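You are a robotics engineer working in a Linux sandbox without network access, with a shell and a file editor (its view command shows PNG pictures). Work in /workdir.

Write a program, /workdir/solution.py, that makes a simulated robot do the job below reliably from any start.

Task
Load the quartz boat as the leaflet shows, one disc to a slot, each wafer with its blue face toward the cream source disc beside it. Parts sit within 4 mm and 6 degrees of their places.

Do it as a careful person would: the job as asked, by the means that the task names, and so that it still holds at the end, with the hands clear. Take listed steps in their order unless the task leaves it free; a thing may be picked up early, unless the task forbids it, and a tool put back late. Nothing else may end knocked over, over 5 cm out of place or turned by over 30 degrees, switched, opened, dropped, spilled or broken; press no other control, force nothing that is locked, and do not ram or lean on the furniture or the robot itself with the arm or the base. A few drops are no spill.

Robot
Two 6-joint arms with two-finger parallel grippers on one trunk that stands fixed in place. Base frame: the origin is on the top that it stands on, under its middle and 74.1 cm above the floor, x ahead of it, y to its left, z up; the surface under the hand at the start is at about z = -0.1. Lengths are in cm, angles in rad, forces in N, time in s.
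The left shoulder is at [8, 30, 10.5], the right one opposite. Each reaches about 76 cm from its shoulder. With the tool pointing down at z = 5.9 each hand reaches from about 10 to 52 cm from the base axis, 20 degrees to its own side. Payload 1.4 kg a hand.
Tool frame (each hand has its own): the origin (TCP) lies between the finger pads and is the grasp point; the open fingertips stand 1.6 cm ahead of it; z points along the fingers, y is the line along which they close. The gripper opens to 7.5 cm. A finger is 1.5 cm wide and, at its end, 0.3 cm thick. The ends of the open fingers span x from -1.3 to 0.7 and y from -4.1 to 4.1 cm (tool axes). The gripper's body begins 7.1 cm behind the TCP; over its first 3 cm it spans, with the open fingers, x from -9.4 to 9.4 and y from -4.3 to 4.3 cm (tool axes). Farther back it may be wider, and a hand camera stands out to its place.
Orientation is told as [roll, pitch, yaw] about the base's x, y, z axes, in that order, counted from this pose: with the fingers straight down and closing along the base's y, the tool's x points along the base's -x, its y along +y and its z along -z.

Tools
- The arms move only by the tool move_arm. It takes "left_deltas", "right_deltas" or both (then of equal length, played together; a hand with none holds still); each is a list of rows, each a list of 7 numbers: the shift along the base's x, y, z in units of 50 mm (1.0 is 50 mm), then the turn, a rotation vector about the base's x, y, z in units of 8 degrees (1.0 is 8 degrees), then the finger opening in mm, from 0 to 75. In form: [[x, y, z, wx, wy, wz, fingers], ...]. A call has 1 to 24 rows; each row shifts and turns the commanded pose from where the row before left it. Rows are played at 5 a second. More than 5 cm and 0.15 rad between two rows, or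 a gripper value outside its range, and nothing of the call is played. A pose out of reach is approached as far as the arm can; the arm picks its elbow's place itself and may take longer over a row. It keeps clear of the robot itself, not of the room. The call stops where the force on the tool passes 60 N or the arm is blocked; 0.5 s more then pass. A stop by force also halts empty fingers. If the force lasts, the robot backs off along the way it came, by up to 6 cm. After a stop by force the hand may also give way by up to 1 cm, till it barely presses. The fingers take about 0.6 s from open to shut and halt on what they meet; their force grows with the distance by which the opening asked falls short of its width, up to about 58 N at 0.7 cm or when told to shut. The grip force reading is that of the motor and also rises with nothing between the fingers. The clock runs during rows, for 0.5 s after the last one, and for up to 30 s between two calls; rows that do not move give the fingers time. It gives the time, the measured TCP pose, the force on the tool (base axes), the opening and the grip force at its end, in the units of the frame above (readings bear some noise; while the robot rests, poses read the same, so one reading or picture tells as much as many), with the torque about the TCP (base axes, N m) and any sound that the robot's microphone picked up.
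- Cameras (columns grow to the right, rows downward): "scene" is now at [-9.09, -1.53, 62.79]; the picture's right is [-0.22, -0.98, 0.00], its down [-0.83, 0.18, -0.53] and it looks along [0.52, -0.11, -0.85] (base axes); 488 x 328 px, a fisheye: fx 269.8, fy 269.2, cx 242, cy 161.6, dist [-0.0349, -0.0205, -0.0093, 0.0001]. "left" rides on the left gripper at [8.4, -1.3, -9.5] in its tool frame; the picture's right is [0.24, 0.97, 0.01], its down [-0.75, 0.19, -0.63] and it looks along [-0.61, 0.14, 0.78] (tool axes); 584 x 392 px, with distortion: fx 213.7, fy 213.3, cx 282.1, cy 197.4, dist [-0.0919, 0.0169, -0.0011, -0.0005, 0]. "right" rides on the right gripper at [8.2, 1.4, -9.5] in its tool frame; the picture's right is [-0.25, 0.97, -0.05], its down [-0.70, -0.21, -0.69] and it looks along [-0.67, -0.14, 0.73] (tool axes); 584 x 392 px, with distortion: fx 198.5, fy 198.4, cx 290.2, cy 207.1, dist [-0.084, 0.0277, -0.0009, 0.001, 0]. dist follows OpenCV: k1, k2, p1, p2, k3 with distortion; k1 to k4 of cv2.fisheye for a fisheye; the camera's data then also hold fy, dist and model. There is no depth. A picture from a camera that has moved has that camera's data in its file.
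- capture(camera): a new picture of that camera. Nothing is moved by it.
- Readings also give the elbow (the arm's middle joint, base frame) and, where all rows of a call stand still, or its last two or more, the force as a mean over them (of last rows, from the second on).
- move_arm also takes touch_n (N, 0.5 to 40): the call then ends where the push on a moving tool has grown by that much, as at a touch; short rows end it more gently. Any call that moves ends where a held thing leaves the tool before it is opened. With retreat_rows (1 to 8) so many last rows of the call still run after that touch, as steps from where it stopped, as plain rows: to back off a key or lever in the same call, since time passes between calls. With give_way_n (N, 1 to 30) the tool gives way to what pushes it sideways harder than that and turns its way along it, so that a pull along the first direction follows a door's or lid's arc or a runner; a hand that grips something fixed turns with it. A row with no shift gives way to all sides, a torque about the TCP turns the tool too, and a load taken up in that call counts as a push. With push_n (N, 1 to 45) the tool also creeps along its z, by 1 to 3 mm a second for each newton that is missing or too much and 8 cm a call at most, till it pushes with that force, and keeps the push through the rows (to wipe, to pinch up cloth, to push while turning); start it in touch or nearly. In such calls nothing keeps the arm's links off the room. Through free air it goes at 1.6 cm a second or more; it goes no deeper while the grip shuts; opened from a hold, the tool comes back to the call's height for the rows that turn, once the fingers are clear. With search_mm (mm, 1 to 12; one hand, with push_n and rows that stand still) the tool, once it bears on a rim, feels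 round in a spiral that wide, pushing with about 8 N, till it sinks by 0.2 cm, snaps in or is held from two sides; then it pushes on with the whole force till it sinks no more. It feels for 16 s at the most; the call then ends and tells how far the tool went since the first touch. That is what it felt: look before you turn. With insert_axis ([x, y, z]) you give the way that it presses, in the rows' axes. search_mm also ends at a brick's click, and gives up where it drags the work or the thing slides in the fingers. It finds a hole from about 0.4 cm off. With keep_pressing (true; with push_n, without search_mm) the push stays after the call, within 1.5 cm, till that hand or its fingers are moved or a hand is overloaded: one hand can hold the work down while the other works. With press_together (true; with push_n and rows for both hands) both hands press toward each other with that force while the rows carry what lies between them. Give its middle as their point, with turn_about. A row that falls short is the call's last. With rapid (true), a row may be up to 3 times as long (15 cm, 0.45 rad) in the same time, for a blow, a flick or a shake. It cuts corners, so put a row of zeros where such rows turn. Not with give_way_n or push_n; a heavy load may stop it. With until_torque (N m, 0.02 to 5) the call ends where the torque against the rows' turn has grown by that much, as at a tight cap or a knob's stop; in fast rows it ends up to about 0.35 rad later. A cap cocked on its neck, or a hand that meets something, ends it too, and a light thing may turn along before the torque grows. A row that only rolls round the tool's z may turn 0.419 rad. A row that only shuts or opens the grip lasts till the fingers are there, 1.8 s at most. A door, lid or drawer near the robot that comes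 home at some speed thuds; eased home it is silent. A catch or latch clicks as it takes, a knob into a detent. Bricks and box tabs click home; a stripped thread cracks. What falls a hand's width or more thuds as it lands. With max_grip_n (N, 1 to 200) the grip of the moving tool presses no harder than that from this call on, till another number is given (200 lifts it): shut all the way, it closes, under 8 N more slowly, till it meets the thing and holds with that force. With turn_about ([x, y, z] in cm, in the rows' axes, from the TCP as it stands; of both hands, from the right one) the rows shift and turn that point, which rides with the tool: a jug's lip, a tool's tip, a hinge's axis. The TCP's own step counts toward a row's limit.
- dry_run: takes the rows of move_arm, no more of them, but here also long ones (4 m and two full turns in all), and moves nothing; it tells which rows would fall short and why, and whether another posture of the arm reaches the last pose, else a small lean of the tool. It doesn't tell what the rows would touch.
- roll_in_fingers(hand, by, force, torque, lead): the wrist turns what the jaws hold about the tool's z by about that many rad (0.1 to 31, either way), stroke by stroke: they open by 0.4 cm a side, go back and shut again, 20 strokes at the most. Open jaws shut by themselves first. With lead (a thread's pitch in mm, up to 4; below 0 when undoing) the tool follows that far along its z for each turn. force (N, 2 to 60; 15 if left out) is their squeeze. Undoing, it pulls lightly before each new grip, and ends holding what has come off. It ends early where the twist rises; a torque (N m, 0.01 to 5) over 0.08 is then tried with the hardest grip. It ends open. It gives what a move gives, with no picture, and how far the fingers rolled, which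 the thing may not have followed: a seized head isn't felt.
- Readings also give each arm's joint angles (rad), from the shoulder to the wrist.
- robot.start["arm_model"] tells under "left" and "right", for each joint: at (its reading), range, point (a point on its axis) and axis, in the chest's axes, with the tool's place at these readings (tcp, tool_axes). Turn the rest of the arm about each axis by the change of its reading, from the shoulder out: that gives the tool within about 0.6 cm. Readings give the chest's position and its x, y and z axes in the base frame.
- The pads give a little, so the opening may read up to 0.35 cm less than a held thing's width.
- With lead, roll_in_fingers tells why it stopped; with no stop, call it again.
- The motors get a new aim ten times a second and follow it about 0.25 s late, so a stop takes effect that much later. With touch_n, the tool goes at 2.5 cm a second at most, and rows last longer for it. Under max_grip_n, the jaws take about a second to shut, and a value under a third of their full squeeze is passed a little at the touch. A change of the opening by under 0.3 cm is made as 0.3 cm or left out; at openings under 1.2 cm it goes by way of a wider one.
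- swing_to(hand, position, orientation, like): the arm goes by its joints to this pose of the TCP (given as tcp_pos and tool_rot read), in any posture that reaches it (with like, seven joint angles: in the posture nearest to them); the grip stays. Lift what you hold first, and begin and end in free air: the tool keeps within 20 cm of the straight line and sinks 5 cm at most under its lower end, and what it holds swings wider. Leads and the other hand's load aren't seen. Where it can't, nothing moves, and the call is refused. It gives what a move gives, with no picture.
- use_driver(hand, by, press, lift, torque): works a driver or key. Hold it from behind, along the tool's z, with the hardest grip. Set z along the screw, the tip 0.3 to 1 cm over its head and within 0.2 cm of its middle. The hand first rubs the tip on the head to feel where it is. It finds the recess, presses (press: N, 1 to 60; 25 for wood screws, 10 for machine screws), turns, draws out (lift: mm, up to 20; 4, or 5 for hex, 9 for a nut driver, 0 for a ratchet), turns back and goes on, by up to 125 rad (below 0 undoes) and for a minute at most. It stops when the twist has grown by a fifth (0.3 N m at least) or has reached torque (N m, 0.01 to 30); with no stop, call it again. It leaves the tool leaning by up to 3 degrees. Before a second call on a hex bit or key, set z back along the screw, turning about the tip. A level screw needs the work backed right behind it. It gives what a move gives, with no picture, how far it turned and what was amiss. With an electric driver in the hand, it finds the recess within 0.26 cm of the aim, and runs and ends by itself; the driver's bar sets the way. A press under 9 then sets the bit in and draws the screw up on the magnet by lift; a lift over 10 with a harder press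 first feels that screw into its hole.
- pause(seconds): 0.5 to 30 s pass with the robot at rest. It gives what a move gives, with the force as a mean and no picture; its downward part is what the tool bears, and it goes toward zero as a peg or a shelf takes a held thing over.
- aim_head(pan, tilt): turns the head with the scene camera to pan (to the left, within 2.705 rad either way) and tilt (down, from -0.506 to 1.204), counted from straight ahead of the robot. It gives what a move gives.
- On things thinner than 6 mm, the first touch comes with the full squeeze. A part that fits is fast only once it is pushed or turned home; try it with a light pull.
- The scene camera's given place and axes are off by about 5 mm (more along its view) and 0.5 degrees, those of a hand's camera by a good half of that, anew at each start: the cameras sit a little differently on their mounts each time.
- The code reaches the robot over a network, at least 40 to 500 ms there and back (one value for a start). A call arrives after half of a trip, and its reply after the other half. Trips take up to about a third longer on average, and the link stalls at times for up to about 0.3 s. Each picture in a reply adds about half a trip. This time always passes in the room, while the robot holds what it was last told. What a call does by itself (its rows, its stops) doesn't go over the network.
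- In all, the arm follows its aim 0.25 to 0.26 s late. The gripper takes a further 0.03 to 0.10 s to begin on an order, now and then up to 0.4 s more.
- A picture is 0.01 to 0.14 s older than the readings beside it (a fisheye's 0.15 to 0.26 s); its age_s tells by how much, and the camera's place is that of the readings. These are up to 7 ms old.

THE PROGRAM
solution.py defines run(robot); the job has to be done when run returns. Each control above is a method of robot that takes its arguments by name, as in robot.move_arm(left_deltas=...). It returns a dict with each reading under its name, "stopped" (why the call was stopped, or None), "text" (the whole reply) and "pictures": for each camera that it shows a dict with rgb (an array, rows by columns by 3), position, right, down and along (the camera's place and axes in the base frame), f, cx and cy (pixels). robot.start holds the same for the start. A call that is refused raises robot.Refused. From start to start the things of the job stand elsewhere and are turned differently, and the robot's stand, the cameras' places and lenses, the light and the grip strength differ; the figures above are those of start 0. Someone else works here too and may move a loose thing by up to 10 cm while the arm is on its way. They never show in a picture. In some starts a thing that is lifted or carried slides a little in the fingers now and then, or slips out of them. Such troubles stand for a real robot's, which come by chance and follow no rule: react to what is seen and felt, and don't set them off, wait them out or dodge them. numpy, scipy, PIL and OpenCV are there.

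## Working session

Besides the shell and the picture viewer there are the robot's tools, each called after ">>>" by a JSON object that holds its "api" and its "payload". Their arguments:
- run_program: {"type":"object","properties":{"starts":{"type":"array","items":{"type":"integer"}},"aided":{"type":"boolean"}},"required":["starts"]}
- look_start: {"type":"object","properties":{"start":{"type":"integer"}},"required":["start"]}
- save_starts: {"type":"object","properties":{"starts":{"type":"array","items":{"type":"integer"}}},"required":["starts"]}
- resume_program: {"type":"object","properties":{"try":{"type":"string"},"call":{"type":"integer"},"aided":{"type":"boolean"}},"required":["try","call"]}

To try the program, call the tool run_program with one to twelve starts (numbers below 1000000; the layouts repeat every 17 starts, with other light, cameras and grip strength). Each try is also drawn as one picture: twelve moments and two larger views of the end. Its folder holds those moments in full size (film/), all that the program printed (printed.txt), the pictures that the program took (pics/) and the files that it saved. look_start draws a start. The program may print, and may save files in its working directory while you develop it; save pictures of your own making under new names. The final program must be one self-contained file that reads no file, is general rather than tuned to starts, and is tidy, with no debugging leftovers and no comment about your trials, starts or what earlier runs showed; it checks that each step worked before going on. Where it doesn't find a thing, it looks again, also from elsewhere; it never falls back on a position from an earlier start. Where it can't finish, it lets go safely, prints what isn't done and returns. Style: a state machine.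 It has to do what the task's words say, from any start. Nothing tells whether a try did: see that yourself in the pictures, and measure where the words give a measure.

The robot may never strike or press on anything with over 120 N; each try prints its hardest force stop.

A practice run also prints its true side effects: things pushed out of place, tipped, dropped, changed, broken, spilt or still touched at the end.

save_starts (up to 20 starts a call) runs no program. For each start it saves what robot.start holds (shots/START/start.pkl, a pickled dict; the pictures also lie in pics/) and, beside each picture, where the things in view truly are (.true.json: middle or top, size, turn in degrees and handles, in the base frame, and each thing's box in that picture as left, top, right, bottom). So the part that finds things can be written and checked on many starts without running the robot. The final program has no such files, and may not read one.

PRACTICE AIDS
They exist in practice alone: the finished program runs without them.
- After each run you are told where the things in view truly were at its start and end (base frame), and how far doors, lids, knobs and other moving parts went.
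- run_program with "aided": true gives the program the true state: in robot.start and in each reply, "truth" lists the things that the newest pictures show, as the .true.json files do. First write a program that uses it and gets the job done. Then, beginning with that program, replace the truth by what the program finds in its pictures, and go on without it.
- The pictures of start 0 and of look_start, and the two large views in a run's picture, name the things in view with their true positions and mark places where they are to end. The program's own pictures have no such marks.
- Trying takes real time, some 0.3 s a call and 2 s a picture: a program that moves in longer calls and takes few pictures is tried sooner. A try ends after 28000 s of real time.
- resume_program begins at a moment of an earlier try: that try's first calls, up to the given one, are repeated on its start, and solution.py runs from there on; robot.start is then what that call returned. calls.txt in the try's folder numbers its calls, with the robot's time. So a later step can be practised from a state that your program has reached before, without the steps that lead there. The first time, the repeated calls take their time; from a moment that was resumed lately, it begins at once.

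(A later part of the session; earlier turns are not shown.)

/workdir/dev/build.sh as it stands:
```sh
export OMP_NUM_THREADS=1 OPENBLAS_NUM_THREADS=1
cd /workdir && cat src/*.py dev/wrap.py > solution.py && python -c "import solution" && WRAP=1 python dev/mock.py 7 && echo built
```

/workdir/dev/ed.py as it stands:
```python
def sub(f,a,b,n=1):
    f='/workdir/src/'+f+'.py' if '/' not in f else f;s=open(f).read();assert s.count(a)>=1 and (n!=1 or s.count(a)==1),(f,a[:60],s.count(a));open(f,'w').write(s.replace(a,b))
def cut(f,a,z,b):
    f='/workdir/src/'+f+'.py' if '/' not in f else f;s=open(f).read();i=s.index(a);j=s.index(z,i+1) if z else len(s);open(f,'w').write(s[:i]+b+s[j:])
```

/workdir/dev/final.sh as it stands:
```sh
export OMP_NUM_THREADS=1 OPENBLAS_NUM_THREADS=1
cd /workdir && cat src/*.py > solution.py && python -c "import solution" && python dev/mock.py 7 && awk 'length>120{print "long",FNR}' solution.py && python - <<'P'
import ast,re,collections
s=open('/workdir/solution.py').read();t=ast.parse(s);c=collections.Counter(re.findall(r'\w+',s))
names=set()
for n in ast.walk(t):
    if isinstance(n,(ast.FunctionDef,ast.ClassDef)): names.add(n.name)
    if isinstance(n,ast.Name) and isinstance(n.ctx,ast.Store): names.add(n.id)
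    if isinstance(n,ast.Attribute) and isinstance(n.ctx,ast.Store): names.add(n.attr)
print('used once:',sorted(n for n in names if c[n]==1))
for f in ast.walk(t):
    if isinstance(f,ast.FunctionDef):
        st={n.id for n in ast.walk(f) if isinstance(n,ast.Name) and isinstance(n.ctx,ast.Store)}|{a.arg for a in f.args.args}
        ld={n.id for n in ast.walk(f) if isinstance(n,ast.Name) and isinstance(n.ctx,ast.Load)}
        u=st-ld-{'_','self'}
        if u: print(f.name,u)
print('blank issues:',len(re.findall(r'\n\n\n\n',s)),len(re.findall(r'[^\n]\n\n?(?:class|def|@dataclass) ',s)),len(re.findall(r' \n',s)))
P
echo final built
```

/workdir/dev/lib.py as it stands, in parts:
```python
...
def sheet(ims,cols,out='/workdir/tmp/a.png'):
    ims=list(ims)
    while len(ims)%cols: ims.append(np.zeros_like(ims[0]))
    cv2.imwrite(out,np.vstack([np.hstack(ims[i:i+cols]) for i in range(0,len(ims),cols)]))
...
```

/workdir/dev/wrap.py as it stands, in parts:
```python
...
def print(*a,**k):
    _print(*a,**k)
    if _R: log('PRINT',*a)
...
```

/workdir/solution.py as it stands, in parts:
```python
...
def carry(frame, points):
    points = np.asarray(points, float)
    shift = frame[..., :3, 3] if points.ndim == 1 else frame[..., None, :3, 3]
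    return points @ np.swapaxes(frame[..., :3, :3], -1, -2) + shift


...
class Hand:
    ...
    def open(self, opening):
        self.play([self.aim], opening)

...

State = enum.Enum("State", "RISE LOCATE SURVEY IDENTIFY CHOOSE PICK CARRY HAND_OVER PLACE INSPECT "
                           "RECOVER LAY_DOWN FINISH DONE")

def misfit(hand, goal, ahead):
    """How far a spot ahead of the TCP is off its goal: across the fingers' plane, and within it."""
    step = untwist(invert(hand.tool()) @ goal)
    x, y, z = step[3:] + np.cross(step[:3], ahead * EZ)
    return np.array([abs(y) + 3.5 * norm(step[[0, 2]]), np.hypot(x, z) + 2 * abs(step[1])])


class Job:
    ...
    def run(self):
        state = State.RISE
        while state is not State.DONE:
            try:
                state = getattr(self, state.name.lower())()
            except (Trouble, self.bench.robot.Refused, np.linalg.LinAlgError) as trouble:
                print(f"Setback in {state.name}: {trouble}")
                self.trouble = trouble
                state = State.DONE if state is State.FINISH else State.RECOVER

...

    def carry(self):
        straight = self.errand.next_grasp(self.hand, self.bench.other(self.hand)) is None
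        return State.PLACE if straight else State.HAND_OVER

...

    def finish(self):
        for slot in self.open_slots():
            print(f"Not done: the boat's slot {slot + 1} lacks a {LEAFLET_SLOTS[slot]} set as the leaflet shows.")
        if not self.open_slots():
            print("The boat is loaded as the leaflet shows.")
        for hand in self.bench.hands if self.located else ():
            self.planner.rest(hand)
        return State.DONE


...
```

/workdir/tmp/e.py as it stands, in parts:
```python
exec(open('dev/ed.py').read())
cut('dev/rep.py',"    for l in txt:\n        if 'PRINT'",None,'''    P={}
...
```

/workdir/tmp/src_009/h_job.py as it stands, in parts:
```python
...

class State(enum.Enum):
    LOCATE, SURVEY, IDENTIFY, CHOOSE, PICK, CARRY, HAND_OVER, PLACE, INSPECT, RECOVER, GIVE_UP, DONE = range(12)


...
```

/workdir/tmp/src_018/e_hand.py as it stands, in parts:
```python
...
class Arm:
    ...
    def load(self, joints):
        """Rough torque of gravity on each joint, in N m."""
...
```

```bash
cd /workdir && export OMP_NUM_THREADS=1 OPENBLAS_NUM_THREADS=1 && printf '\n\n' >> src/f_bench.py && python - <<'E'
exec(open('dev/ed.py').read())
names="RISE LOCATE SURVEY IDENTIFY CHOOSE PICK CARRY HAND_OVER PLACE INSPECT RECOVER LAY_DOWN FINISH DONE".split()
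cut('h_job','State = enum.Enum(','\n\ndef misfit','class State(enum.Enum):\n'+''.join(f'    {n} = enum.auto()\n' for n in names))
sub('h_job','''        state = State.RISE
        while''','''        steps = {State.RISE: self.rise, State.LOCATE: self.locate, State.SURVEY: self.survey,
                 State.IDENTIFY: self.identify, State.CHOOSE: self.choose, State.PICK: self.pick,
                 State.CARRY: self.carry, State.HAND_OVER: self.hand_over, State.PLACE: self.place,
                 State.INSPECT: self.inspect, State.RECOVER: self.recover, State.LAY_DOWN: self.lay_down,
                 State.FINISH: self.finish}
        state = State.RISE
        while''')
sub('h_job','state = getattr(self, state.name.lower())()','state = steps[state]()')
sub('h_job','''    def carry(self):
''','''    def carry(self):
        """Decide whether the disc goes straight into its slot or to the other hand first."""
''')
sub('h_job','''    def finish(self):
''','''    def finish(self):
        """Tell what is not done, and take the hands clear."""
''')
E
sh dev/final.sh; sed -n '/^# ---* the job/,/def rise/p' solution.py
```

```text
The boat is loaded as the leaflet shows.
7 11 871 298 201 (0.11, 2) 40 [ 0.75  0.5  25.94] [ 0.87  0.5  25.94]
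used once: ['__getitem__']
strokes {'eye'}
blank issues: 0 7 0
final built
# ---------------------------------------------------------------- the job

class State(enum.Enum):
    RISE = enum.auto()
    LOCATE = enum.auto()
    SURVEY = enum.auto()
    IDENTIFY = enum.auto()
    CHOOSE = enum.auto()
    PICK = enum.auto()
    CARRY = enum.auto()
    HAND_OVER = enum.auto()
    PLACE = enum.auto()
    INSPECT = enum.auto()
    RECOVER = enum.auto()
    LAY_DOWN = enum.auto()
    FINISH = enum.auto()
    DONE = enum.auto()


def misfit(hand, goal, ahead):
    """How far a spot ahead of the TCP is off its goal: across the fingers' plane, and within it."""
    step = untwist(invert(hand.tool()) @ goal)
    x, y, z = step[3:] + np.cross(step[:3], ahead * EZ)
    return np.array([abs(y) + 3.5 * norm(step[[0, 2]]), np.hypot(x, z) + 2 * abs(step[1])])


class Job:
    """The state machine: each state's method does its step, checks it and names the next state."""
    PATIENCE = 7

    def __init__(self, robot):
        self.bench = Bench(robot)
        self.planner = Planner(self.bench)
        self.hand, self.source, self.errand, self.trouble = self.bench.hands[0], None, None, None
        self.setbacks = self.most_done = self.step = 0
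        self.located = False

    def run(self):
        steps = {State.RISE: self.rise, State.LOCATE: self.locate, State.SURVEY: self.survey,
                 State.IDENTIFY: self.identify, State.CHOOSE: self.choose, State.PICK: self.pick,
                 State.CARRY: self.carry, State.HAND_OVER: self.hand_over, State.PLACE: self.place,
                 State.INSPECT: self.inspect, State.RECOVER: self.recover, State.LAY_DOWN: self.lay_down,
                 State.FINISH: self.finish}
        state = State.RISE
        while state is not State.DONE:
            try:
                state = steps[state]()
            except (Trouble, self.bench.robot.Refused, np.linalg.LinAlgError) as trouble:
                print(f"Setback in {state.name}: {trouble}")
                self.trouble = trouble
                state = State.DONE if state is State.FINISH else State.RECOVER

    # ---- getting to know the work place

    def rise(self):
```

>>> {"api": "run_program", "payload": {"starts": [1700,1701,1702,1703,1704,1705,1706,1707,1708]}}

```text
start 1700: the program ran to its end; ended at 1219 s after 709 calls; force stops 0; side effects: none; picture: runs/019_start1700/film.png
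truly, at the start (base frame, cm): carbide baffle middle [40.7, -38.0, 5.9], turned 48.0 degrees; device wafer middle [27.1, 18.6, 5.8], turned -1.0 degrees; source disc middle [39.2, -36.6, 5.9], turned 48.0 degrees; device wafer middle [27.1, 20.7, 5.8], turned -1.0 degrees; device wafer middle [27.2, 22.8, 5.8], turned -1.0 degrees; source disc middle [37.6, -35.2, 5.9], turned 48.0 degrees; device wafer middle [27.2, 24.8, 5.8], turned -1.0 degrees; device wafer middle [27.3, 26.9, 5.8], turned -1.0 degrees; source disc middle [36.0, -33.8, 5.9], turned 48.0 degrees; device wafer middle [27.3, 29.0, 5.8], turned -1.0 degrees; carbide baffle middle [34.5, -32.4, 5.9], turned 48.0 degrees; transfer cassette middle [37.6, -35.2, 2.3], turned -42.0 degrees; transfer cassette middle [27.2, 23.8, 2.3], turned -91.0 degrees; quartz boat middle [36.6, -7.4, 3.0], turned -79.0 degrees; leaflet middle [62.8, -12.9, 12.8], turned -80.0 degrees; swab tub middle [60.4, 57.4, 6.4], turned -137.0 degrees
truly, at the end (base frame, cm): carbide baffle middle [34.4, 4.5, 6.7], turned 11.0 degrees; device wafer middle [37.2, -9.9, 6.6], turned 11.0 degrees; source disc middle [37.6, -11.9, 6.7], turned 11.0 degrees; device wafer middle [36.0, -3.7, 6.6], turned 11.0 degrees; device wafer middle [36.8, -7.8, 6.6], turned -169.0 degrees; source disc middle [36.4, -5.8, 6.7], turned -169.0 degrees; device wafer middle [34.8, 2.5, 6.6], turned 11.0 degrees; device wafer middle [35.6, -1.6, 6.6], turned -169.0 degrees; source disc middle [35.2, 0.4, 6.7], turned -169.0 degrees; device wafer middle [38.0, -14.0, 6.6], turned -169.0 degrees; carbide baffle middle [38.4, -16.1, 6.7], turned -175.0 degrees; transfer cassette middle [37.5, -35.2, 2.3], turned -42.0 degrees; transfer cassette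 middle [27.2, 23.8, 2.3], turned -92.0 degrees
The boat is loaded as the leaflet shows.

start 1701: the program ran to its end; ended at 1517 s after 819 calls; force stops 0; side effects: none; picture: runs/019_start1701/film.png
truly, at the start (base frame, cm): carbide baffle middle [38.0, -56.3, 5.2], turned 44.0 degrees; device wafer middle [20.6, 2.2, 5.1], turned 48.0 degrees; source disc middle [36.6, -54.8, 5.2], turned 44.0 degrees; device wafer middle [19.0, 3.6, 5.1], turned 48.0 degrees; device wafer middle [17.4, 5.0, 5.1], turned 48.0 degrees; source disc middle [35.1, -53.2, 5.2], turned 44.0 degrees; device wafer middle [15.8, 6.5, 5.1], turned 48.0 degrees; device wafer middle [14.2, 7.9, 5.1], turned 48.0 degrees; source disc middle [33.6, -51.7, 5.2], turned 44.0 degrees; device wafer middle [12.6, 9.3, 5.1], turned 48.0 degrees; carbide baffle middle [32.2, -50.1, 5.2], turned 44.0 degrees; swab tub middle [34.8, 47.1, 5.5], turned -69.0 degrees; transfer cassette middle [35.1, -53.2, 1.5], turned -46.0 degrees; transfer cassette middle [16.6, 5.7, 1.5], turned -42.0 degrees
truly, at the end (base frame, cm): carbide baffle middle [39.0, -29.0, 6.0], turned -149.0 degrees; device wafer middle [29.4, -12.4, 5.9], turned 30.0 degrees; source disc middle [33.7, -19.8, 6.0], turned -151.0 degrees; device wafer middle [32.6, -18.0, 5.9], turned 30.0 degrees; device wafer middle [35.8, -23.5, 5.9], turned 30.0 degrees; source disc middle [30.5, -14.3, 6.0], turned -150.0 degrees; device wafer middle [37.9, -27.2, 5.9], turned -150.0 degrees; device wafer middle [34.7, -21.7, 5.9], turned -150.0 degrees; source disc middle [36.9, -25.4, 6.0], turned -151.0 degrees; device wafer middle [31.5, -16.1, 5.9], turned -150.0 degrees; carbide baffle middle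 [28.3, -10.5, 6.0], turned -150.0 degrees; swab tub middle [34.8, 47.1, 5.5], turned -69.0 degrees; quartz boat middle [34.5, -21.2, 2.3], turned -60.0 degrees
Setback in INSPECT: a disc does not stand as the leaflet shows
Setback in PLACE: the boat has been moved
The boat is loaded as the leaflet shows.

start 1702: the program ran to its end; ended at 1179 s after 677 calls; force stops 0; side effects: none; picture: runs/019_start1702/film.png
truly, at the start (base frame, cm): carbide baffle middle [27.0, -21.5, 5.8], turned -32.0 degrees; device wafer middle [36.5, 33.4, 5.7], turned -48.0 degrees; source disc middle [28.1, -19.7, 5.8], turned -32.0 degrees; device wafer middle [38.1, 34.9, 5.7], turned -48.0 degrees; device wafer middle [39.7, 36.4, 5.7], turned -48.0 degrees; source disc middle [29.3, -17.8, 5.8], turned -32.0 degrees; device wafer middle [41.4, 37.9, 5.7], turned -48.0 degrees; device wafer middle [43.0, 39.4, 5.7], turned -48.0 degrees; source disc middle [30.4, -16.0, 5.8], turned -32.0 degrees; device wafer middle [44.6, 40.8, 5.7], turned -48.0 degrees; carbide baffle middle [31.6, -14.1, 5.8], turned -32.0 degrees; transfer cassette middle [40.6, 37.2, 2.0], turned -138.0 degrees; transfer cassette middle [29.3, -17.8, 2.0], turned -122.0 degrees; quartz boat middle [34.5, 8.3, 2.8], turned -105.0 degrees; wafer carrier middle [51.6, -52.6, 0.2], turned -102.0 degrees; leaflet middle [59.7, -8.2, 12.9], turned -109.0 degrees
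truly, at the end (base frame, cm): carbide baffle middle [32.1, -0.8, 6.6], turned -15.0 degrees; device wafer middle [34.4, 7.8, 6.5], turned 165.0 degrees; source disc middle [36.6, 16.3, 6.6], turned -15.0 degrees; device wafer middle [32.7, 1.4, 6.5], turned 165.0 degrees; device wafer middle [36.1, 14.2, 6.5], turned 165.0 degrees; source disc middle [35.0, 9.9, 6.6], turned -15.0 degrees; device wafer middle [33.8, 5.7, 6.5], turned -15.0 degrees; device wafer middle [35.5, 12.0, 6.5], turned -15.0 degrees; source disc middle [33.3, 3.5, 6.6], turned -15.0 degrees; device wafer middle [37.2, 18.4, 6.5], turned -15.0 degrees; carbide baffle middle [37.8, 20.5, 6.6], turned -15.0 degrees; transfer cassette middle [40.5, 37.1, 2.0], turned -138.0 degrees
Setback in PLACE: the boat has been moved
The boat is loaded as the leaflet shows.

start 1703: the program ran to its end; ended at 1117 s after 614 calls; force stops 0; side effects: none; picture: runs/019_start1703/film.png
truly, at the start (base frame, cm): carbide baffle middle [23.5, -10.4, 5.4], turned 32.0 degrees; device wafer middle [21.3, 40.1, 5.3], turned 26.0 degrees; source disc middle [22.4, -8.7, 5.4], turned 32.0 degrees; device wafer middle [20.4, 42.0, 5.3], turned 26.0 degrees; device wafer middle [19.5, 43.9, 5.3], turned 26.0 degrees; source disc middle [21.3, -6.9, 5.4], turned 32.0 degrees; device wafer middle [18.5, 45.7, 5.3], turned 26.0 degrees; device wafer middle [17.6, 47.6, 5.3], turned 26.0 degrees; source disc middle [20.2, -5.1, 5.4], turned 32.0 degrees; device wafer middle [16.7, 49.5, 5.3], turned 26.0 degrees; carbide baffle middle [19.1, -3.3, 5.4], turned 32.0 degrees; transfer cassette middle [19.0, 44.8, 1.7], turned -64.0 degrees; transfer cassette middle [21.3, -6.9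, 1.7], turned -58.0 degrees; cleanroom wipe middle [36.0, -61.1, 11.4], its own corners [[41.5, -51.9, 11.4], [27.2, -55.6, 11.4], [30.6, -70.0, 11.4], [44.7, -66.1, 11.9]], 100% lying open; wafer carrier middle [73.5, -27.9, 0.1], turned -76.0 degrees; swab tub middle [52.5, 86.2, 6.2], turned -57.0 degrees
truly, at the end (base frame, cm): carbide baffle middle [33.2, 10.4, 6.2], turned 11.0 degrees; device wafer middle [31.5, 18.7, 6.0], turned -169.0 degrees; source disc middle [31.1, 20.7, 6.2], turned 11.0 degrees; device wafer middle [30.3, 24.8, 6.0], turned -169.0 degrees; device wafer middle [30.7, 22.8, 6.0], turned 11.0 degrees; source disc middle [32.3, 14.5, 6.2], turned 11.0 degrees; device wafer middle [29.4, 28.9, 6.0], turned 11.0 degrees; device wafer middle [31.9, 16.6, 6.0], turned 12.0 degrees; source disc middle [29.9, 26.9, 6.2], turned 11.0 degrees; device wafer middle [32.7, 12.5, 6.0], turned -169.0 degrees; carbide baffle middle [29.0, 31.0, 6.2], turned 11.0 degrees; quartz boat middle [31.4, 19.2, 2.5], turned -79.0 degrees
The boat is loaded as the leaflet shows.

start 1704: the program ran to its end; ended at 1173 s after 584 calls; force stops 0; side effects: none; picture: runs/019_start1704/film.png
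truly, at the start (base frame, cm): 
truly, at the end (base frame, cm): carbide baffle middle [36.5, -8.3, 6.5], turned -2.0 degrees; device wafer middle [37.0, 6.5, 6.3], turned 178.0 degrees; source disc middle [37.0, 8.6, 6.5], turned -2.0 degrees; device wafer middle [37.1, 10.7, 6.3], turned -2.0 degrees; device wafer middle [36.9, 4.4, 6.3], turned -2.0 degrees; source disc middle [36.8, 2.3, 6.4], turned -2.0 degrees; device wafer middle [36.6, -6.2, 6.3], turned 178.0 degrees; device wafer middle [36.8, 0.1, 6.3], turned 178.0 degrees; source disc middle [36.6, -4.0, 6.5], turned -2.0 degrees; device wafer middle [36.7, -1.9, 6.3], turned -2.0 degrees; carbide baffle middle [37.2, 12.9, 6.5], turned -2.0 degrees; transfer cassette middle [26.2, 30.3, 2.0], turned -123.0 degrees; transfer cassette middle [35.8, -24.1, 2.0], turned -70.0 degrees
The boat is loaded as the leaflet shows.

start 1705: the program ran to its end; ended at 1004 s after 592 calls; force stops 0; side effects: none; picture: runs/019_start1705/film.png
truly, at the start (base frame, cm): carbide baffle middle [30.1, -37.7, 5.0], turned -35.0 degrees; device wafer middle [36.8, 26.3, 4.9], turned 21.0 degrees; source disc middle [31.3, -36.0, 5.0], turned -35.0 degrees; device wafer middle [36.1, 28.3, 4.9], turned 21.0 degrees; device wafer middle [35.4, 30.2, 4.9], turned 21.0 degrees; source disc middle [32.4, -34.3, 5.0], turned -35.0 degrees; device wafer middle [34.6, 32.1, 4.9], turned 21.0 degrees; device wafer middle [33.9, 34.1, 4.9], turned 21.0 degrees; source disc middle [33.6, -32.6, 5.0], turned -35.0 degrees; device wafer middle [33.2, 36.0, 4.9], turned 21.0 degrees; carbide baffle middle [34.8, -30.9, 5.0], turned -35.0 degrees; transfer cassette middle [35.0, 31.1,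 1.4], turned -69.0 degrees; transfer cassette middle [32.4, -34.3, 1.4], turned -125.0 degrees; quartz boat middle [36.3, -4.2, 2.2], turned -93.0 degrees; leaflet middle [63.1, 0.3, 11.6], turned -82.0 degrees; wafer carrier middle [65.9, -60.2, -0.2], turned -90.0 degrees
truly, at the end (base frame, cm): carbide baffle middle [36.9, 7.8, 5.8], turned -3.0 degrees; device wafer middle [36.0, -10.9, 5.7], turned 177.0 degrees; source disc middle [36.4, -2.6, 5.8], turned -3.0 degrees; device wafer middle [36.8, 5.7, 5.7], turned -3.0 degrees; device wafer middle [36.3, -4.7, 5.7], turned 178.0 degrees; source disc middle [36.7, 3.6, 5.8], turned -3.0 degrees; device wafer middle [36.6, 1.5, 5.7], turned 177.0 degrees; device wafer middle [36.5, -0.6, 5.7], turned -3.0 degrees; source disc middle [36.1, -8.8, 5.8], turned -3.0 degrees; device wafer middle [36.2, -6.7, 5.7], turned -3.0 degrees; carbide baffle middle [35.9, -13.0, 5.8], turned -3.0 degrees; transfer cassette middle [35.0, 31.1, 1.4], turned -70.0 degrees; transfer cassette middle [32.3, -34.4, 1.4], turned -125.0 degrees
The boat is loaded as the leaflet shows.

start 1706: the program ran to its end; ended at 1192 s after 604 calls; force stops 0; side effects: none; picture: runs/019_start1706/film.png
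truly, at the start (base frame, cm): carbide baffle middle [37.8, -37.3, 5.2], turned 12.0 degrees; device wafer middle [22.7, 24.4, 5.1], turned -34.0 degrees; source disc middle [37.4, -35.2, 5.2], turned 12.0 degrees; device wafer middle [23.9, 26.2, 5.1], turned -34.0 degrees; device wafer middle [25.1, 27.9, 5.1], turned -34.0 degrees; source disc middle [37.0, -33.1, 5.2], turned 12.0 degrees; device wafer middle [26.3, 29.7, 5.1], turned -34.0 degrees; device wafer middle [27.4, 31.4, 5.1], turned -34.0 degrees; source disc middle [36.5, -31.1, 5.2], turned 12.0 degrees; device wafer middle [28.6, 33.2, 5.1], turned -34.0 degrees; carbide baffle middle [36.1, -29.0, 5.2], turned 12.0 degrees; transfer cassette middle [37.0, -33.1, 1.6], turned -78.0 degrees; transfer cassette middle [25.6, 28.8, 1.6], turned -124.0 degrees; quartz boat middle [32.4, -3.8, 2.3], turned -95.0 degrees; leaflet middle [54.7, 1.4, 12.7], turned -90.0 degrees; wafer carrier middle [59.8, -60.9, -0.1], turned -92.0 degrees
truly, at the end (base frame, cm): carbide baffle middle [33.5, 8.4, 6.0], turned 178.0 degrees; device wafer middle [33.3, 6.3, 5.9], turned -5.0 degrees; source disc middle [32.0, -8.4, 6.0], turned -5.0 degrees; device wafer middle [32.7, 0.0, 5.9], turned -5.0 degrees; device wafer middle [32.2, -6.3, 5.9], turned -5.0 degrees; source disc middle [33.1, 4.2, 6.0], turned -5.0 degrees; device wafer middle [32.9, 2.0, 5.9], turned 175.0 degrees; device wafer middle [31.9, -10.5, 5.9], turned 175.0 degrees; source disc middle [32.6, -2.2, 6.0], turned -5.0 degrees; device wafer middle [32.4, -4.3, 5.9], turned 175.0 degrees; carbide baffle middle [31.7, -12.6, 6.0], turned -5.0 degrees; transfer cassette middle [36.9, -33.1, 1.6], turned -78.0 degrees; transfer cassette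 middle [25.6, 28.8, 1.6], turned -124.0 degrees
The boat is loaded as the leaflet shows.

start 1707: the program ran to its end; ended at 1418 s after 735 calls; force stops 0; side effects: none; picture: runs/019_start1707/film.png
truly, at the start (base frame, cm): carbide baffle middle [39.7, -9.5, 5.9], turned 163.0 degrees; device wafer middle [11.1, 49.5, 5.8], turned -29.0 degrees; source disc middle [40.3, -7.5, 5.9], turned 163.0 degrees; device wafer middle [12.1, 51.3, 5.8], turned -29.0 degrees; device wafer middle [13.0, 53.1, 5.8], turned -29.0 degrees; source disc middle [40.9, -5.6, 5.9], turned 163.0 degrees; device wafer middle [14.0, 54.9, 5.8], turned -29.0 degrees; device wafer middle [15.0, 56.7, 5.8], turned -29.0 degrees; source disc middle [42.2, -1.7, 5.9], turned 163.0 degrees; device wafer middle [16.0, 58.5, 5.8], turned -29.0 degrees; carbide baffle middle [41.6, -3.6, 5.9], turned 163.0 degrees; quartz boat middle [31.3, 26.7, 3.1], turned -83.0 degrees; leaflet middle [55.8, 30.2, 12.7], turned -92.0 degrees; transfer cassette middle [40.9, -5.6, 2.3], turned -107.0 degrees; cleanroom wipe middle [30.0, -53.9, 12.0], its own corners [[36.2, -45.1, 12.0], [21.7, -47.8, 12.1], [24.0, -62.3, 12.0], [38.4, -59.5, 12.6]], 100% lying open; wafer carrier middle [69.9, -23.5, 0.7], turned -80.0 degrees
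truly, at the end (base frame, cm): carbide baffle middle [29.9, 38.3, 6.7], turned -173.0 degrees; device wafer middle [32.1, 20.0, 6.5], turned -173.0 degrees; source disc middle [31.9, 22.0, 6.7], turned -173.0 degrees; device wafer middle [30.6, 32.2, 6.5], turned -173.0 degrees; device wafer middle [30.1, 36.3, 6.5], turned 7.0 degrees; source disc middle [31.1, 28.1, 6.7], turned -173.0 degrees; device wafer middle [30.9, 30.1, 6.5], turned 7.0 degrees; device wafer middle [31.4, 26.1, 6.5], turned -173.0 degrees; source disc middle [30.4, 34.3, 6.7], turned -173.0 degrees; device wafer middle [31.6, 24.0, 6.5], turned 7.0 degrees; carbide baffle middle [32.4, 17.9, 6.7], turned -173.0 degrees; cleanroom wipe middle [30.0, -53.9, 12.0], its own corners [[36.2, -45.1, 12.0], [21.7, -47.8, 12.1], [24.0, -62.3, 12.0], [38.4, -59.5, 12.6]], 100% lying open; quartz boat middle [31.3, 26.6, 3.1], turned -83.0 degrees; leaflet middle [55.8, 30.2, 12.7], turned -92.0 degrees
truly, parts that move: wafer unit top drawer slides from 0 (shut) to 408 (open) mm: 0 at the start, 0 to 0 on the way, 0 at the end
Setback in INSPECT: a disc does not stand as the leaflet shows
Setback in INSPECT: a disc does not stand as the leaflet shows
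Setback in INSPECT: a disc does not stand as the leaflet shows
The boat is loaded as the leaflet shows.

start 1708: the program ran to its end; ended at 1631 s after 811 calls; force stops 0; side effects: none; picture: runs/019_start1708/film.png
truly, at the start (base frame, cm): carbide baffle middle [40.3, -36.5, 5.2], turned 0.0 degrees; device wafer middle [19.9, 15.1, 5.1], turned -27.0 degrees; source disc middle [40.3, -34.4, 5.2], turned 0.0 degrees; device wafer middle [20.8, 17.0, 5.1], turned -27.0 degrees; device wafer middle [21.8, 18.9, 5.1], turned -27.0 degrees; source disc middle [40.3, -32.3, 5.2], turned 0.0 degrees; device wafer middle [22.8, 20.8, 5.1], turned -27.0 degrees; device wafer middle [23.7, 22.7, 5.1], turned -27.0 degrees; source disc middle [40.3, -30.1, 5.2], turned 0.0 degrees; device wafer middle [24.7, 24.6, 5.1], turned -27.0 degrees; carbide baffle middle [40.3, -28.0, 5.2], turned 0.0 degrees; transfer cassette middle [40.3, -32.3, 1.5], turned -90.0 degrees; transfer cassette middle [22.3, 19.8, 1.5], turned -117.0 degrees; quartz boat middle [38.6, -8.5, 2.2], turned -84.0 degrees; leaflet middle [57.4, 5.7, 12.7], turned -83.0 degrees; swab tub middle [66.9, 56.4, 6.4], turned -120.0 degrees
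truly, at the end (base frame, cm): carbide baffle middle [39.6, -17.5, 6.0], turned 6.0 degrees; device wafer middle [37.7, 1.6, 5.8], turned 6.0 degrees; source disc middle [38.6, -6.9, 6.0], turned 6.0 degrees; device wafer middle [39.0, -11.2, 5.8], turned 6.0 degrees; device wafer middle [38.3, -4.8, 5.8], turned 6.0 degrees; source disc middle [37.9, -0.5, 6.0], turned 6.0 degrees; device wafer middle [39.4, -15.4, 5.8], turned -174.0 degrees; device wafer middle [38.1, -2.7, 5.8], turned -174.0 degrees; source disc middle [39.2, -13.2, 6.0], turned 6.0 degrees; device wafer middle [38.8, -9.1, 5.8], turned -174.0 degrees; carbide baffle middle [37.5, 3.7, 6.0], turned 6.0 degrees; transfer cassette middle [40.2, -32.3, 1.5], turned -91.0 degrees
Setback in INSPECT: a disc does not stand as the leaflet shows
Setback in INSPECT: a disc does not stand as the leaflet shows
The boat is loaded as the leaflet shows.
```

```bash
cd /workdir && cp solution.py tmp/solution_019.py && ls runs/019_start1707 && sh dev/build.sh && cat dev/rep.py | head -60
```

```text
calls.txt
film
film.png
pics
printed.txt
solution.py
The boat is loaded as the leaflet shows.
built
"""compact report of runs"""
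exec(open('dev/lib.py').read())
import re
def spin(t):
    a,b=t['size'][:2];h=t['foot_top_z'][1]-t['foot_top_z'][0];x=np.radians(np.arange(-2,40,.1));return np.degrees(x[abs(b*np.cos(x)+a*np.sin(x)-h).argmin()])
for d in sorted(sum((glob.glob(f'runs/{r}') for r in sys.argv[1:]),[])):
    log=pickle.load(open(d+'/log.pkl','rb'));F=pickle.load(open(d+'/fits.pkl','rb'));txt=open(d+'/log.txt').read().split('\n');print(d[5:],end=' ')
    TT=[o['truth'] for n,k,o in log if o.get('truth') and sum(t['name'] in('device wafer','source disc','carbide baffle') for t in o['truth'])==11 and any(t['name']=='quartz boat' for t in o['truth'])]
    if TT:
        T=TT[-1];s=layout(log)['s'];b=[t for t in T if t['name']=='quartz boat'][0];y=np.radians(b['yaw']);B=hinge(2,y,(b['centre'][0]-1.62*s*np.cos(y),b['centre'][1]-1.62*s*np.sin(y),b['foot_top_z'][0]+FOOT*s))
        D=sorted([(*carry(invert(B),t['centre']),t) for t in T if t['name'] in('device wafer','source disc','carbide baffle')],key=lambda x:x[0])
        e=np.array([(x-(i-5)*PITCH*s,y,z+.135*('wafer' in t['name'])) for i,(x,y,z,t) in enumerate(D)])
        pat=''.join('B' if 'baffle' in t['name'] else 'S' if 'source' in t['name'] else '>' if np.cos(np.radians(t['yaw']-90-b['yaw']))>0 else '<' for *_,t in D)
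        print('OK' if pat=='B>S<>S<>S<B' else pat,'err',abs(e).max(0),'tilt',max(abs(t['tilt']-90) for *_,t in D),'spin',[round(float(spin(t))) for *_,t in D if 'wafer' in t['name']],'racktilt',max(t['tilt'] for n,k,o in log for t in o.get('truth') or [] if t['name'] in('quartz boat','transfer cassette')),end=' ')
    st={};cur=None
    for l in txt:
        w=l.split()
        if len(w)>2 and w[1]=='==': st[int(w[0])]=(w[2],w[3] if len(w)>3 else '')
    best={};first={}
    for f in F:
        if f['exam']: continue
        k=(f['call'],f['name']);first.setdefault(k,f)
        if k not in best or f['merit']>best[k]['merit']+8: best[k]=f
    G={};J=[]
    for (c,nm),f in best.items():
        s_,h=st[max(k for k in st if k<c)];cam=log[c][1]['camera'];role=s_[:4].lower()+('' if not h else '.own' if h==cam else '.oth')+('.D' if nm in THICKNESS else '.F' if nm=='fingers' else '')
        G.setdefault(role,[]).append((round(f['support'],2),c))
        if f is not first[c,nm] and nm in THICKNESS: J.append(f'{c}{role[4:]}')
    lag=[(float(m[1]),int(m[2]),int(l.split()[0])) for l in txt for m in [re.search(r'lag (\S+) F (\d+)',l)] if m]
    print('lag',max(lag,default=0),'F',max([x[1] for x in lag],default=0),'calls',len(log))
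    print('   low:',' '.join(f'{k} '+','.join(f'{a:.2f}@{b}'[1:] for a,b in sorted(v)[:3] if a<.6) for k,v in G.items() if min(v)[0]<.6),'| jumps:',*J)
    P={}
    for l in txt:
        if 'PRINT' in l and 'is loaded as' not in l or '!!' in l: P.setdefault(' '.join(l.split()[2:])[:50].replace('Setback in ',''),[]).append(l.split()[0])
    for k,v in P.items(): print('   ',k,*v)
```

>>> {"api": "run_program", "payload": {"starts": [1701,1702,1707,1708], "aided": true}}

```text
start 1701: the program ran to its end; ended at 1201 s after 644 calls; force stops 0; side effects: none; picture: runs/020_start1701/film.png
truly, at the start (base frame, cm): carbide baffle middle [38.0, -56.3, 5.2], turned 44.0 degrees; device wafer middle [20.6, 2.2, 5.1], turned 48.0 degrees; source disc middle [36.6, -54.8, 5.2], turned 44.0 degrees; device wafer middle [19.0, 3.6, 5.1], turned 48.0 degrees; device wafer middle [17.4, 5.0, 5.1], turned 48.0 degrees; source disc middle [35.1, -53.2, 5.2], turned 44.0 degrees; device wafer middle [15.8, 6.5, 5.1], turned 48.0 degrees; device wafer middle [14.2, 7.9, 5.1], turned 48.0 degrees; source disc middle [33.6, -51.7, 5.2], turned 44.0 degrees; device wafer middle [12.6, 9.3, 5.1], turned 48.0 degrees; carbide baffle middle [32.2, -50.1, 5.2], turned 44.0 degrees; swab tub middle [34.8, 47.1, 5.5], turned -69.0 degrees; transfer cassette middle [35.1, -53.2, 1.5], turned -46.0 degrees; transfer cassette middle [16.6, 5.7, 1.5], turned -42.0 degrees
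truly, at the end (base frame, cm): carbide baffle middle [39.1, -29.2, 6.0], turned -150.0 degrees; device wafer middle [32.7, -18.1, 5.9], turned 30.0 degrees; source disc middle [37.0, -25.5, 6.0], turned -151.0 degrees; device wafer middle [29.4, -12.5, 5.9], turned 30.0 degrees; device wafer middle [35.9, -23.6, 5.9], turned 30.0 degrees; source disc middle [33.8, -19.9, 6.0], turned -150.0 degrees; device wafer middle [34.8, -21.7, 5.9], turned -150.0 degrees; device wafer middle [31.6, -16.2, 5.9], turned -150.0 degrees; source disc middle [30.5, -14.3, 6.0], turned -150.0 degrees; device wafer middle [38.0, -27.3, 5.9], turned -150.0 degrees; carbide baffle middle [28.4, -10.7, 6.0], turned -150.0 degrees; swab tub middle [34.8, 47.1, 5.5], turned -69.0 degrees; quartz boat middle [34.6, -21.3, 2.3], turned -60.0 degrees
The boat is loaded as the leaflet shows.

start 1702: the program ran to its end; ended at 1116 s after 648 calls; force stops 0; side effects: none; picture: runs/020_start1702/film.png
truly, at the start (base frame, cm): carbide baffle middle [27.0, -21.5, 5.8], turned -32.0 degrees; device wafer middle [36.5, 33.4, 5.7], turned -48.0 degrees; source disc middle [28.1, -19.7, 5.8], turned -32.0 degrees; device wafer middle [38.1, 34.9, 5.7], turned -48.0 degrees; device wafer middle [39.7, 36.4, 5.7], turned -48.0 degrees; source disc middle [29.3, -17.8, 5.8], turned -32.0 degrees; device wafer middle [41.4, 37.9, 5.7], turned -48.0 degrees; device wafer middle [43.0, 39.4, 5.7], turned -48.0 degrees; source disc middle [30.4, -16.0, 5.8], turned -32.0 degrees; device wafer middle [44.6, 40.8, 5.7], turned -48.0 degrees; carbide baffle middle [31.6, -14.1, 5.8], turned -32.0 degrees; transfer cassette middle [40.6, 37.2, 2.0], turned -138.0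 degrees; transfer cassette middle [29.3, -17.8, 2.0], turned -122.0 degrees; quartz boat middle [34.5, 8.3, 2.8], turned -105.0 degrees; wafer carrier middle [51.6, -52.6, 0.2], turned -102.0 degrees; leaflet middle [59.7, -8.2, 12.9], turned -109.0 degrees
truly, at the end (base frame, cm): carbide baffle middle [32.2, -0.6, 6.6], turned 161.0 degrees; device wafer middle [34.5, 7.9, 6.5], turned 165.0 degrees; source disc middle [35.0, 10.0, 6.6], turned -15.0 degrees; device wafer middle [32.8, 1.5, 6.5], turned 165.0 degrees; device wafer middle [36.2, 14.3, 6.5], turned 165.0 degrees; source disc middle [33.3, 3.7, 6.6], turned -15.0 degrees; device wafer middle [33.9, 5.8, 6.5], turned -15.0 degrees; device wafer middle [35.6, 12.2, 6.5], turned -15.0 degrees; source disc middle [36.7, 16.4, 6.6], turned -15.0 degrees; device wafer middle [37.3, 18.5, 6.5], turned -15.0 degrees; carbide baffle middle [37.8, 20.6, 6.6], turned -15.0 degrees; transfer cassette middle [40.6, 37.1, 2.0], turned -138.0 degrees
Setback in INSPECT: a disc does not stand as the leaflet shows
The boat is loaded as the leaflet shows.

start 1707: the program ran to its end; ended at 1143 s after 620 calls; force stops 0; side effects: none; picture: runs/020_start1707/film.png
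truly, at the start (base frame, cm): carbide baffle middle [39.7, -9.5, 5.9], turned 163.0 degrees; device wafer middle [11.1, 49.5, 5.8], turned -29.0 degrees; source disc middle [40.3, -7.5, 5.9], turned 163.0 degrees; device wafer middle [12.1, 51.3, 5.8], turned -29.0 degrees; device wafer middle [13.0, 53.1, 5.8], turned -29.0 degrees; source disc middle [40.9, -5.6, 5.9], turned 163.0 degrees; device wafer middle [14.0, 54.9, 5.8], turned -29.0 degrees; device wafer middle [15.0, 56.7, 5.8], turned -29.0 degrees; source disc middle [42.2, -1.7, 5.9], turned 163.0 degrees; device wafer middle [16.0, 58.5, 5.8], turned -29.0 degrees; carbide baffle middle [41.6, -3.6, 5.9], turned 163.0 degrees; quartz boat middle [31.3, 26.7, 3.1], turned -83.0 degrees; leaflet middle [55.8, 30.2, 12.7], turned -92.0 degrees; transfer cassette middle [40.9, -5.6, 2.3], turned -107.0 degrees; cleanroom wipe middle [30.0, -53.9, 12.0], its own corners [[36.2, -45.1, 12.0], [21.7, -47.8, 12.1], [24.0, -62.3, 12.0], [38.4, -59.5, 12.6]], 100% lying open; wafer carrier middle [69.9, -23.5, 0.7], turned -80.0 degrees
truly, at the end (base frame, cm): carbide baffle middle [29.9, 38.3, 6.7], turned -173.0 degrees; device wafer middle [30.6, 32.3, 6.5], turned -173.0 degrees; source disc middle [31.9, 22.1, 6.7], turned -173.0 degrees; device wafer middle [32.2, 20.1, 6.5], turned -173.0 degrees; device wafer middle [31.4, 26.2, 6.5], turned -173.0 degrees; source disc middle [31.1, 28.2, 6.7], turned -173.0 degrees; device wafer middle [31.6, 24.1, 6.5], turned 7.0 degrees; device wafer middle [30.1, 36.4, 6.5], turned 7.0 degrees; source disc middle [30.4, 34.3, 6.7], turned -173.0 degrees; device wafer middle [30.9, 30.2, 6.5], turned 7.0 degrees; carbide baffle middle [32.4, 18.0, 6.7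], turned -173.0 degrees; cleanroom wipe middle [30.0, -53.9, 12.0], its own corners [[36.2, -45.1, 12.0], [21.7, -47.8, 12.1], [24.0, -62.3, 12.0], [38.4, -59.5, 12.6]], 100% lying open; quartz boat middle [31.3, 26.7, 3.1], turned -83.0 degrees; leaflet middle [55.8, 30.2, 12.7], turned -92.0 degrees
truly, parts that move: wafer unit top drawer slides from 0 (shut) to 408 (open) mm: 0 at the start, 0 to 0 on the way, 0 at the end
Setback in INSPECT: a disc does not stand as the leaflet shows
The boat is loaded as the leaflet shows.

start 1708: the program ran to its end; ended at 1400 s after 740 calls; force stops 0; side effects: none; picture: runs/020_start1708/film.png
truly, at the start (base frame, cm): carbide baffle middle [40.3, -36.5, 5.2], turned 0.0 degrees; device wafer middle [19.9, 15.1, 5.1], turned -27.0 degrees; source disc middle [40.3, -34.4, 5.2], turned 0.0 degrees; device wafer middle [20.8, 17.0, 5.1], turned -27.0 degrees; device wafer middle [21.8, 18.9, 5.1], turned -27.0 degrees; source disc middle [40.3, -32.3, 5.2], turned 0.0 degrees; device wafer middle [22.8, 20.8, 5.1], turned -27.0 degrees; device wafer middle [23.7, 22.7, 5.1], turned -27.0 degrees; source disc middle [40.3, -30.1, 5.2], turned 0.0 degrees; device wafer middle [24.7, 24.6, 5.1], turned -27.0 degrees; carbide baffle middle [40.3, -28.0, 5.2], turned 0.0 degrees; transfer cassette middle [40.3, -32.3, 1.5], turned -90.0 degrees; transfer cassette middle [22.3, 19.8, 1.5], turned -117.0 degrees; quartz boat middle [38.6, -8.5, 2.2], turned -84.0 degrees; leaflet middle [57.4, 5.7, 12.7], turned -83.0 degrees; swab tub middle [66.9, 56.4, 6.4], turned -120.0 degrees
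truly, at the end (base frame, cm): carbide baffle middle [37.5, 3.8, 6.0], turned 6.0 degrees; device wafer middle [37.7, 1.6, 5.8], turned 6.0 degrees; source disc middle [38.6, -6.9, 6.0], turned 6.0 degrees; device wafer middle [39.0, -11.1, 5.8], turned 6.0 degrees; device wafer middle [38.3, -4.7, 5.8], turned 6.0 degrees; source disc middle [37.9, -0.5, 6.0], turned 6.0 degrees; device wafer middle [38.1, -2.6, 5.8], turned -174.0 degrees; device wafer middle [39.4, -15.4, 5.8], turned -174.0 degrees; source disc middle [39.2, -13.3, 6.0], turned 6.0 degrees; device wafer middle [38.8, -9.0, 5.8], turned -174.0 degrees; carbide baffle middle [39.6, -17.5, 6.0], turned 6.0 degrees; transfer cassette middle [40.2, -32.3, 1.5], turned -90.0 degrees
The boat is loaded as the leaflet shows.
```

```bash
cd /workdir && export OMP_NUM_THREADS=1 OPENBLAS_NUM_THREADS=1 && python dev/rep.py '020*' 2>&1 | tail -30; cat dev/t_insp.py; python dev/t_insp.py '020*' '018*' 2>&1 | tail -40
```

```text
020_start1701 OK err [0.12 0.1  0.03] tilt 1 spin [1, 2, 0, 1, 1, 1] racktilt 0 lag (0.56, 9, 593) F 9 calls 645
   low: plac.own.D .49@581,.58@578 hand.oth.D .55@379,.59@384 | jumps: 95.oth.D 579.oth.D
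020_start1702 OK err [0.12 0.07 0.09] tilt 1 spin [1, 1, 2, 1, 4, 1] racktilt 0 lag (0.74, 2, 522) F 12 calls 649
   low:  | jumps: 217.oth.D 622.oth.D
    INSPECT: a disc does not stand as the l 497
020_start1707 OK err [0.07 0.09 0.04] tilt 1 spin [0, 1, 0, 1, 1, 0] racktilt 0 lag (0.8, 3, 556) F 10 calls 621
   low: iden .57@64 pick.own.D .58@216,.58@430 plac.oth.D .48@556,.55@497,.57@559 | jumps: 225.oth.D 355.oth.D 436.oth.D 443.oth.D 446.oth.D 500.oth.D
    INSPECT: a disc does not stand as the l 464
020_start1708 OK err [0.13 0.09 0.08] tilt 1 spin [3, 1, 3, 1, 1, 1] racktilt 0 lag (0.62, 1, 296) F 11 calls 741
   low: plac.own .49@251 plac.oth.D .55@722 hand.oth.D .53@456,.58@524 | jumps: 327.oth.D 331.oth.D 342.oth.D 666.oth.D 717.oth.D
exec(open('dev/lib.py').read())
import re
def spin(t):
    a,b=t['size'][:2];h=t['foot_top_z'][1]-t['foot_top_z'][0];x=np.radians(np.arange(-2,40,.1));return np.degrees(x[abs(b*np.cos(x)+a*np.sin(x)-h).argmin()])
for d in sorted(glob.glob('runs/'+sys.argv[1])):
    log=pickle.load(open(d+'/log.pkl','rb'));S={}
    for l in open(d+'/log.txt'):
        m=re.match(r"(\d+) +rec boat (\d+) \('w'.* spin (\S+)",l)
        if m: S.setdefault(int(m[1]),{})[int(m[2])]=float(m[3])
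    L=layout(log);B=hinge(2,np.radians(L['boat'][2]),(*L['boat'][:2],0))
    for c,v in S.items():
        T={}
        for n,k,o in log[c-12:c+1]:
            for t in o.get('truth') or []:
                if 'device wafer'==t['name']: T[round(carry(invert(B),t['centre'])[0]/PITCH/L['s'])+5]=spin(t)
        print(d[9:],c,*[f'{v[k]:5.1f}/{T.get(k,np.nan):.1f}' for k in v])
start1701 549  -0.8/0.6   2.2/1.8   0.1/0.0  -0.4/0.6   0.5/0.6   0.9/0.6
start1701 642  -1.6/0.6   1.9/1.8   0.3/0.0  -0.9/0.6   0.7/0.6   0.1/0.6
start1702 497  -4.7/5.4   1.0/0.6   1.1/1.7  -0.3/0.6   3.0/3.5  -1.2/0.6
start1702 551  -0.1/0.6   0.1/0.6   1.1/1.7  -0.3/0.6   2.8/3.5  -1.5/0.6
start1702 647  -0.6/0.6   0.7/0.6   0.9/1.7  -0.1/0.6   3.3/3.5  -1.7/0.6
start1707 464   0.1/0.0  -0.5/0.6   0.6/0.0  -0.6/1.2  -4.8/5.2   0.1/0.0
start1707 522   0.6/0.0   0.1/0.6   0.6/0.0  -0.7/1.2   1.3/1.2   0.1/0.0
start1707 618  -0.5/0.0  -0.8/0.6   0.4/0.0  -0.8/1.2   1.4/1.2  -0.2/0.0
start1708 644   3.0/3.0   1.0/0.6   3.1/3.0   0.3/0.6   0.5/0.6  -0.2/0.6
start1708 739   1.7/3.0   0.8/0.6   2.8/3.0   0.7/0.6   0.4/0.6   0.6/0.6
```

```bash
cd /workdir && head -12 runs/019_start1702/calls.txt | cut -c1-400; grep -n "aim_head" runs/019_start1702/calls.txt runs/019_start1701/calls.txt | cut -c1-150; python - <<'E'
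import pickle
log=pickle.load(open('/workdir/runs/020_start1702/log.pkl','rb'))
print({k:v for k,v in log[3][2].items() if k not in('text','truth','pictures')})
E
```

```text
1 0.1 s capture
2 0.2 s capture
3 5.4 s move_arm
4 10.5 s move_arm
5 12.0 s aim_head
6 12.1 s capture
7 13.9 s aim_head
8 14.0 s capture
9 15.5 s aim_head
10 15.5 s capture
11 22.0 s move_arm
12 22.1 s capture
runs/019_start1702/calls.txt:5:5 12.0 s aim_head
runs/019_start1702/calls.txt:7:7 13.9 s aim_head
runs/019_start1702/calls.txt:9:9 15.5 s aim_head
runs/019_start1702/calls.txt:605:605 1015.2 s aim_head
runs/019_start1702/calls.txt:607:607 1017.1 s aim_head
runs/019_start1702/calls.txt:609:609 1018.7 s aim_head
runs/019_start1701/calls.txt:6:6 17.3 s aim_head
runs/019_start1701/calls.txt:8:8 19.4 s aim_head
runs/019_start1701/calls.txt:10:10 21.1 s aim_head
runs/019_start1701/calls.txt:739:739 1325.0 s aim_head
runs/019_start1701/calls.txt:741:741 1327.1 s aim_head
runs/019_start1701/calls.txt:743:743 1329.0 s aim_head
{'stopped': None, 'clock': 5.4, 'left_tcp_pos': [33.98, 29.85, 45.81], 'left_tool_rot': [-3.126, -1.288, 3.124], 'left_wrist_force': [0.1, 0.9, 1.7], 'left_ft_torque': [0.0, 0.06, -0.05], 'left_width': 7.5, 'left_grasp_force': 0.2, 'left_joint angles': [0.009, -0.803, 0.0, 2.002, 0.089, 1.578, 0.002], 'left_elbow': [-10.99, 30.1, 28.89], 'right_tcp_pos': [39.74, -29.69, 12.03], 'right_tool_rot': [0.004, 0.033, 0.0], 'right_wrist_force': [0.2, -0.3, 0.6], 'right_ft_torque': [0.0, -0.03, -0.03], 'right_width': 7.5, 'right_grasp_force': 0.1, 'right_joint angles': [0.007, 0.463, 0.0, 1.278, 1.435, 1.567, 0.007], 'right_elbow': [19.79, -29.9, 34.1], "left joints allow a turn about the tool's z of": [1.92, -1.92], 'chest position': [0.03, -0.0, 10.51], 'chest axes': [[1.0, 0.0, 0.0],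 [0.0, 1.0, 0.0], [0.0, 0.0, 1.0]], 'head pan, tilt': [-0.178, 1.014]}
```

```bash
cd /workdir && sed -n 583,606p runs/019_start1702/calls.txt | tr '\n' ';'; echo; sed -n 715,740p runs/019_start1701/calls.txt | tr '\n' ';'; echo; for r in 1702 1701; do ls runs/019_start$r/pics | grep png | grep -B12 scene | tail -16 | tr '\n' ' '; echo; done
```

```text
583 977.9 s capture;584 980.4 s move_arm;585 981.8 s move_arm;586 982.5 s move_arm;587 983.3 s move_arm;588 983.4 s capture;589 984.0 s capture;590 985.9 s move_arm;591 986.6 s move_arm;592 986.7 s capture;593 987.3 s capture;594 993.0 s move_arm;595 994.6 s move_arm;596 996.6 s move_arm;597 1002.0 s move_arm;598 1006.0 s move_arm;599 1009.1 s move_arm;600 1009.2 s capture;601 1011.4 s move_arm;602 1011.4 s capture;603 1013.6 s move_arm;604 1013.6 s capture;605 1015.2 s aim_head;606 1015.3 s capture;
715 1276.7 s move_arm;716 1276.8 s capture;717 1282.7 s move_arm;718 1286.0 s move_arm;719 1291.5 s move_arm;720 1292.5 s move_arm;721 1292.7 s capture;722 1293.5 s capture;723 1296.3 s move_arm;724 1297.8 s move_arm;725 1298.6 s move_arm;726 1298.8 s capture;727 1299.9 s capture;728 1305.8 s move_arm;729 1307.3 s move_arm;730 1308.6 s move_arm;731 1310.4 s move_arm;732 1314.9 s move_arm;733 1318.1 s move_arm;734 1318.3 s capture;735 1320.6 s move_arm;736 1320.8 s capture;737 1323.1 s move_arm;738 1323.2 s capture;739 1325.0 s aim_head;740 1325.1 s capture;
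-- 622_right.png 626_right.png 629_right.png 633_right.png 634_left.png 639_right.png 640_left.png 643_right.png 644_left.png 652_right.png 654_right.png 656_right.png 658_scene.png 660_scene.png 662_scene.png 
-- 761_right.png 764_right.png 767_right.png 770_right.png 773_right.png 778_right.png 779_left.png 783_right.png 784_left.png 792_right.png 794_right.png 796_right.png 798_scene.png 800_scene.png 802_scene.png 
```

```bash
cd /workdir && export OMP_NUM_THREADS=1 OPENBLAS_NUM_THREADS=1 && rm -f tmp/a.png && python - <<'E'
exec(open('dev/lib.py').read())
ims=[cv2.imread(f'runs/019_start{s}/pics/{n}.png') for s,n in [(1702,'643_right'),(1702,'640_left'),(1702,'644_left'),(1701,'783_right'),(1701,'779_left'),(1701,'784_left')]]
sheet(ims,3)
E
```

```text
(no output)
```

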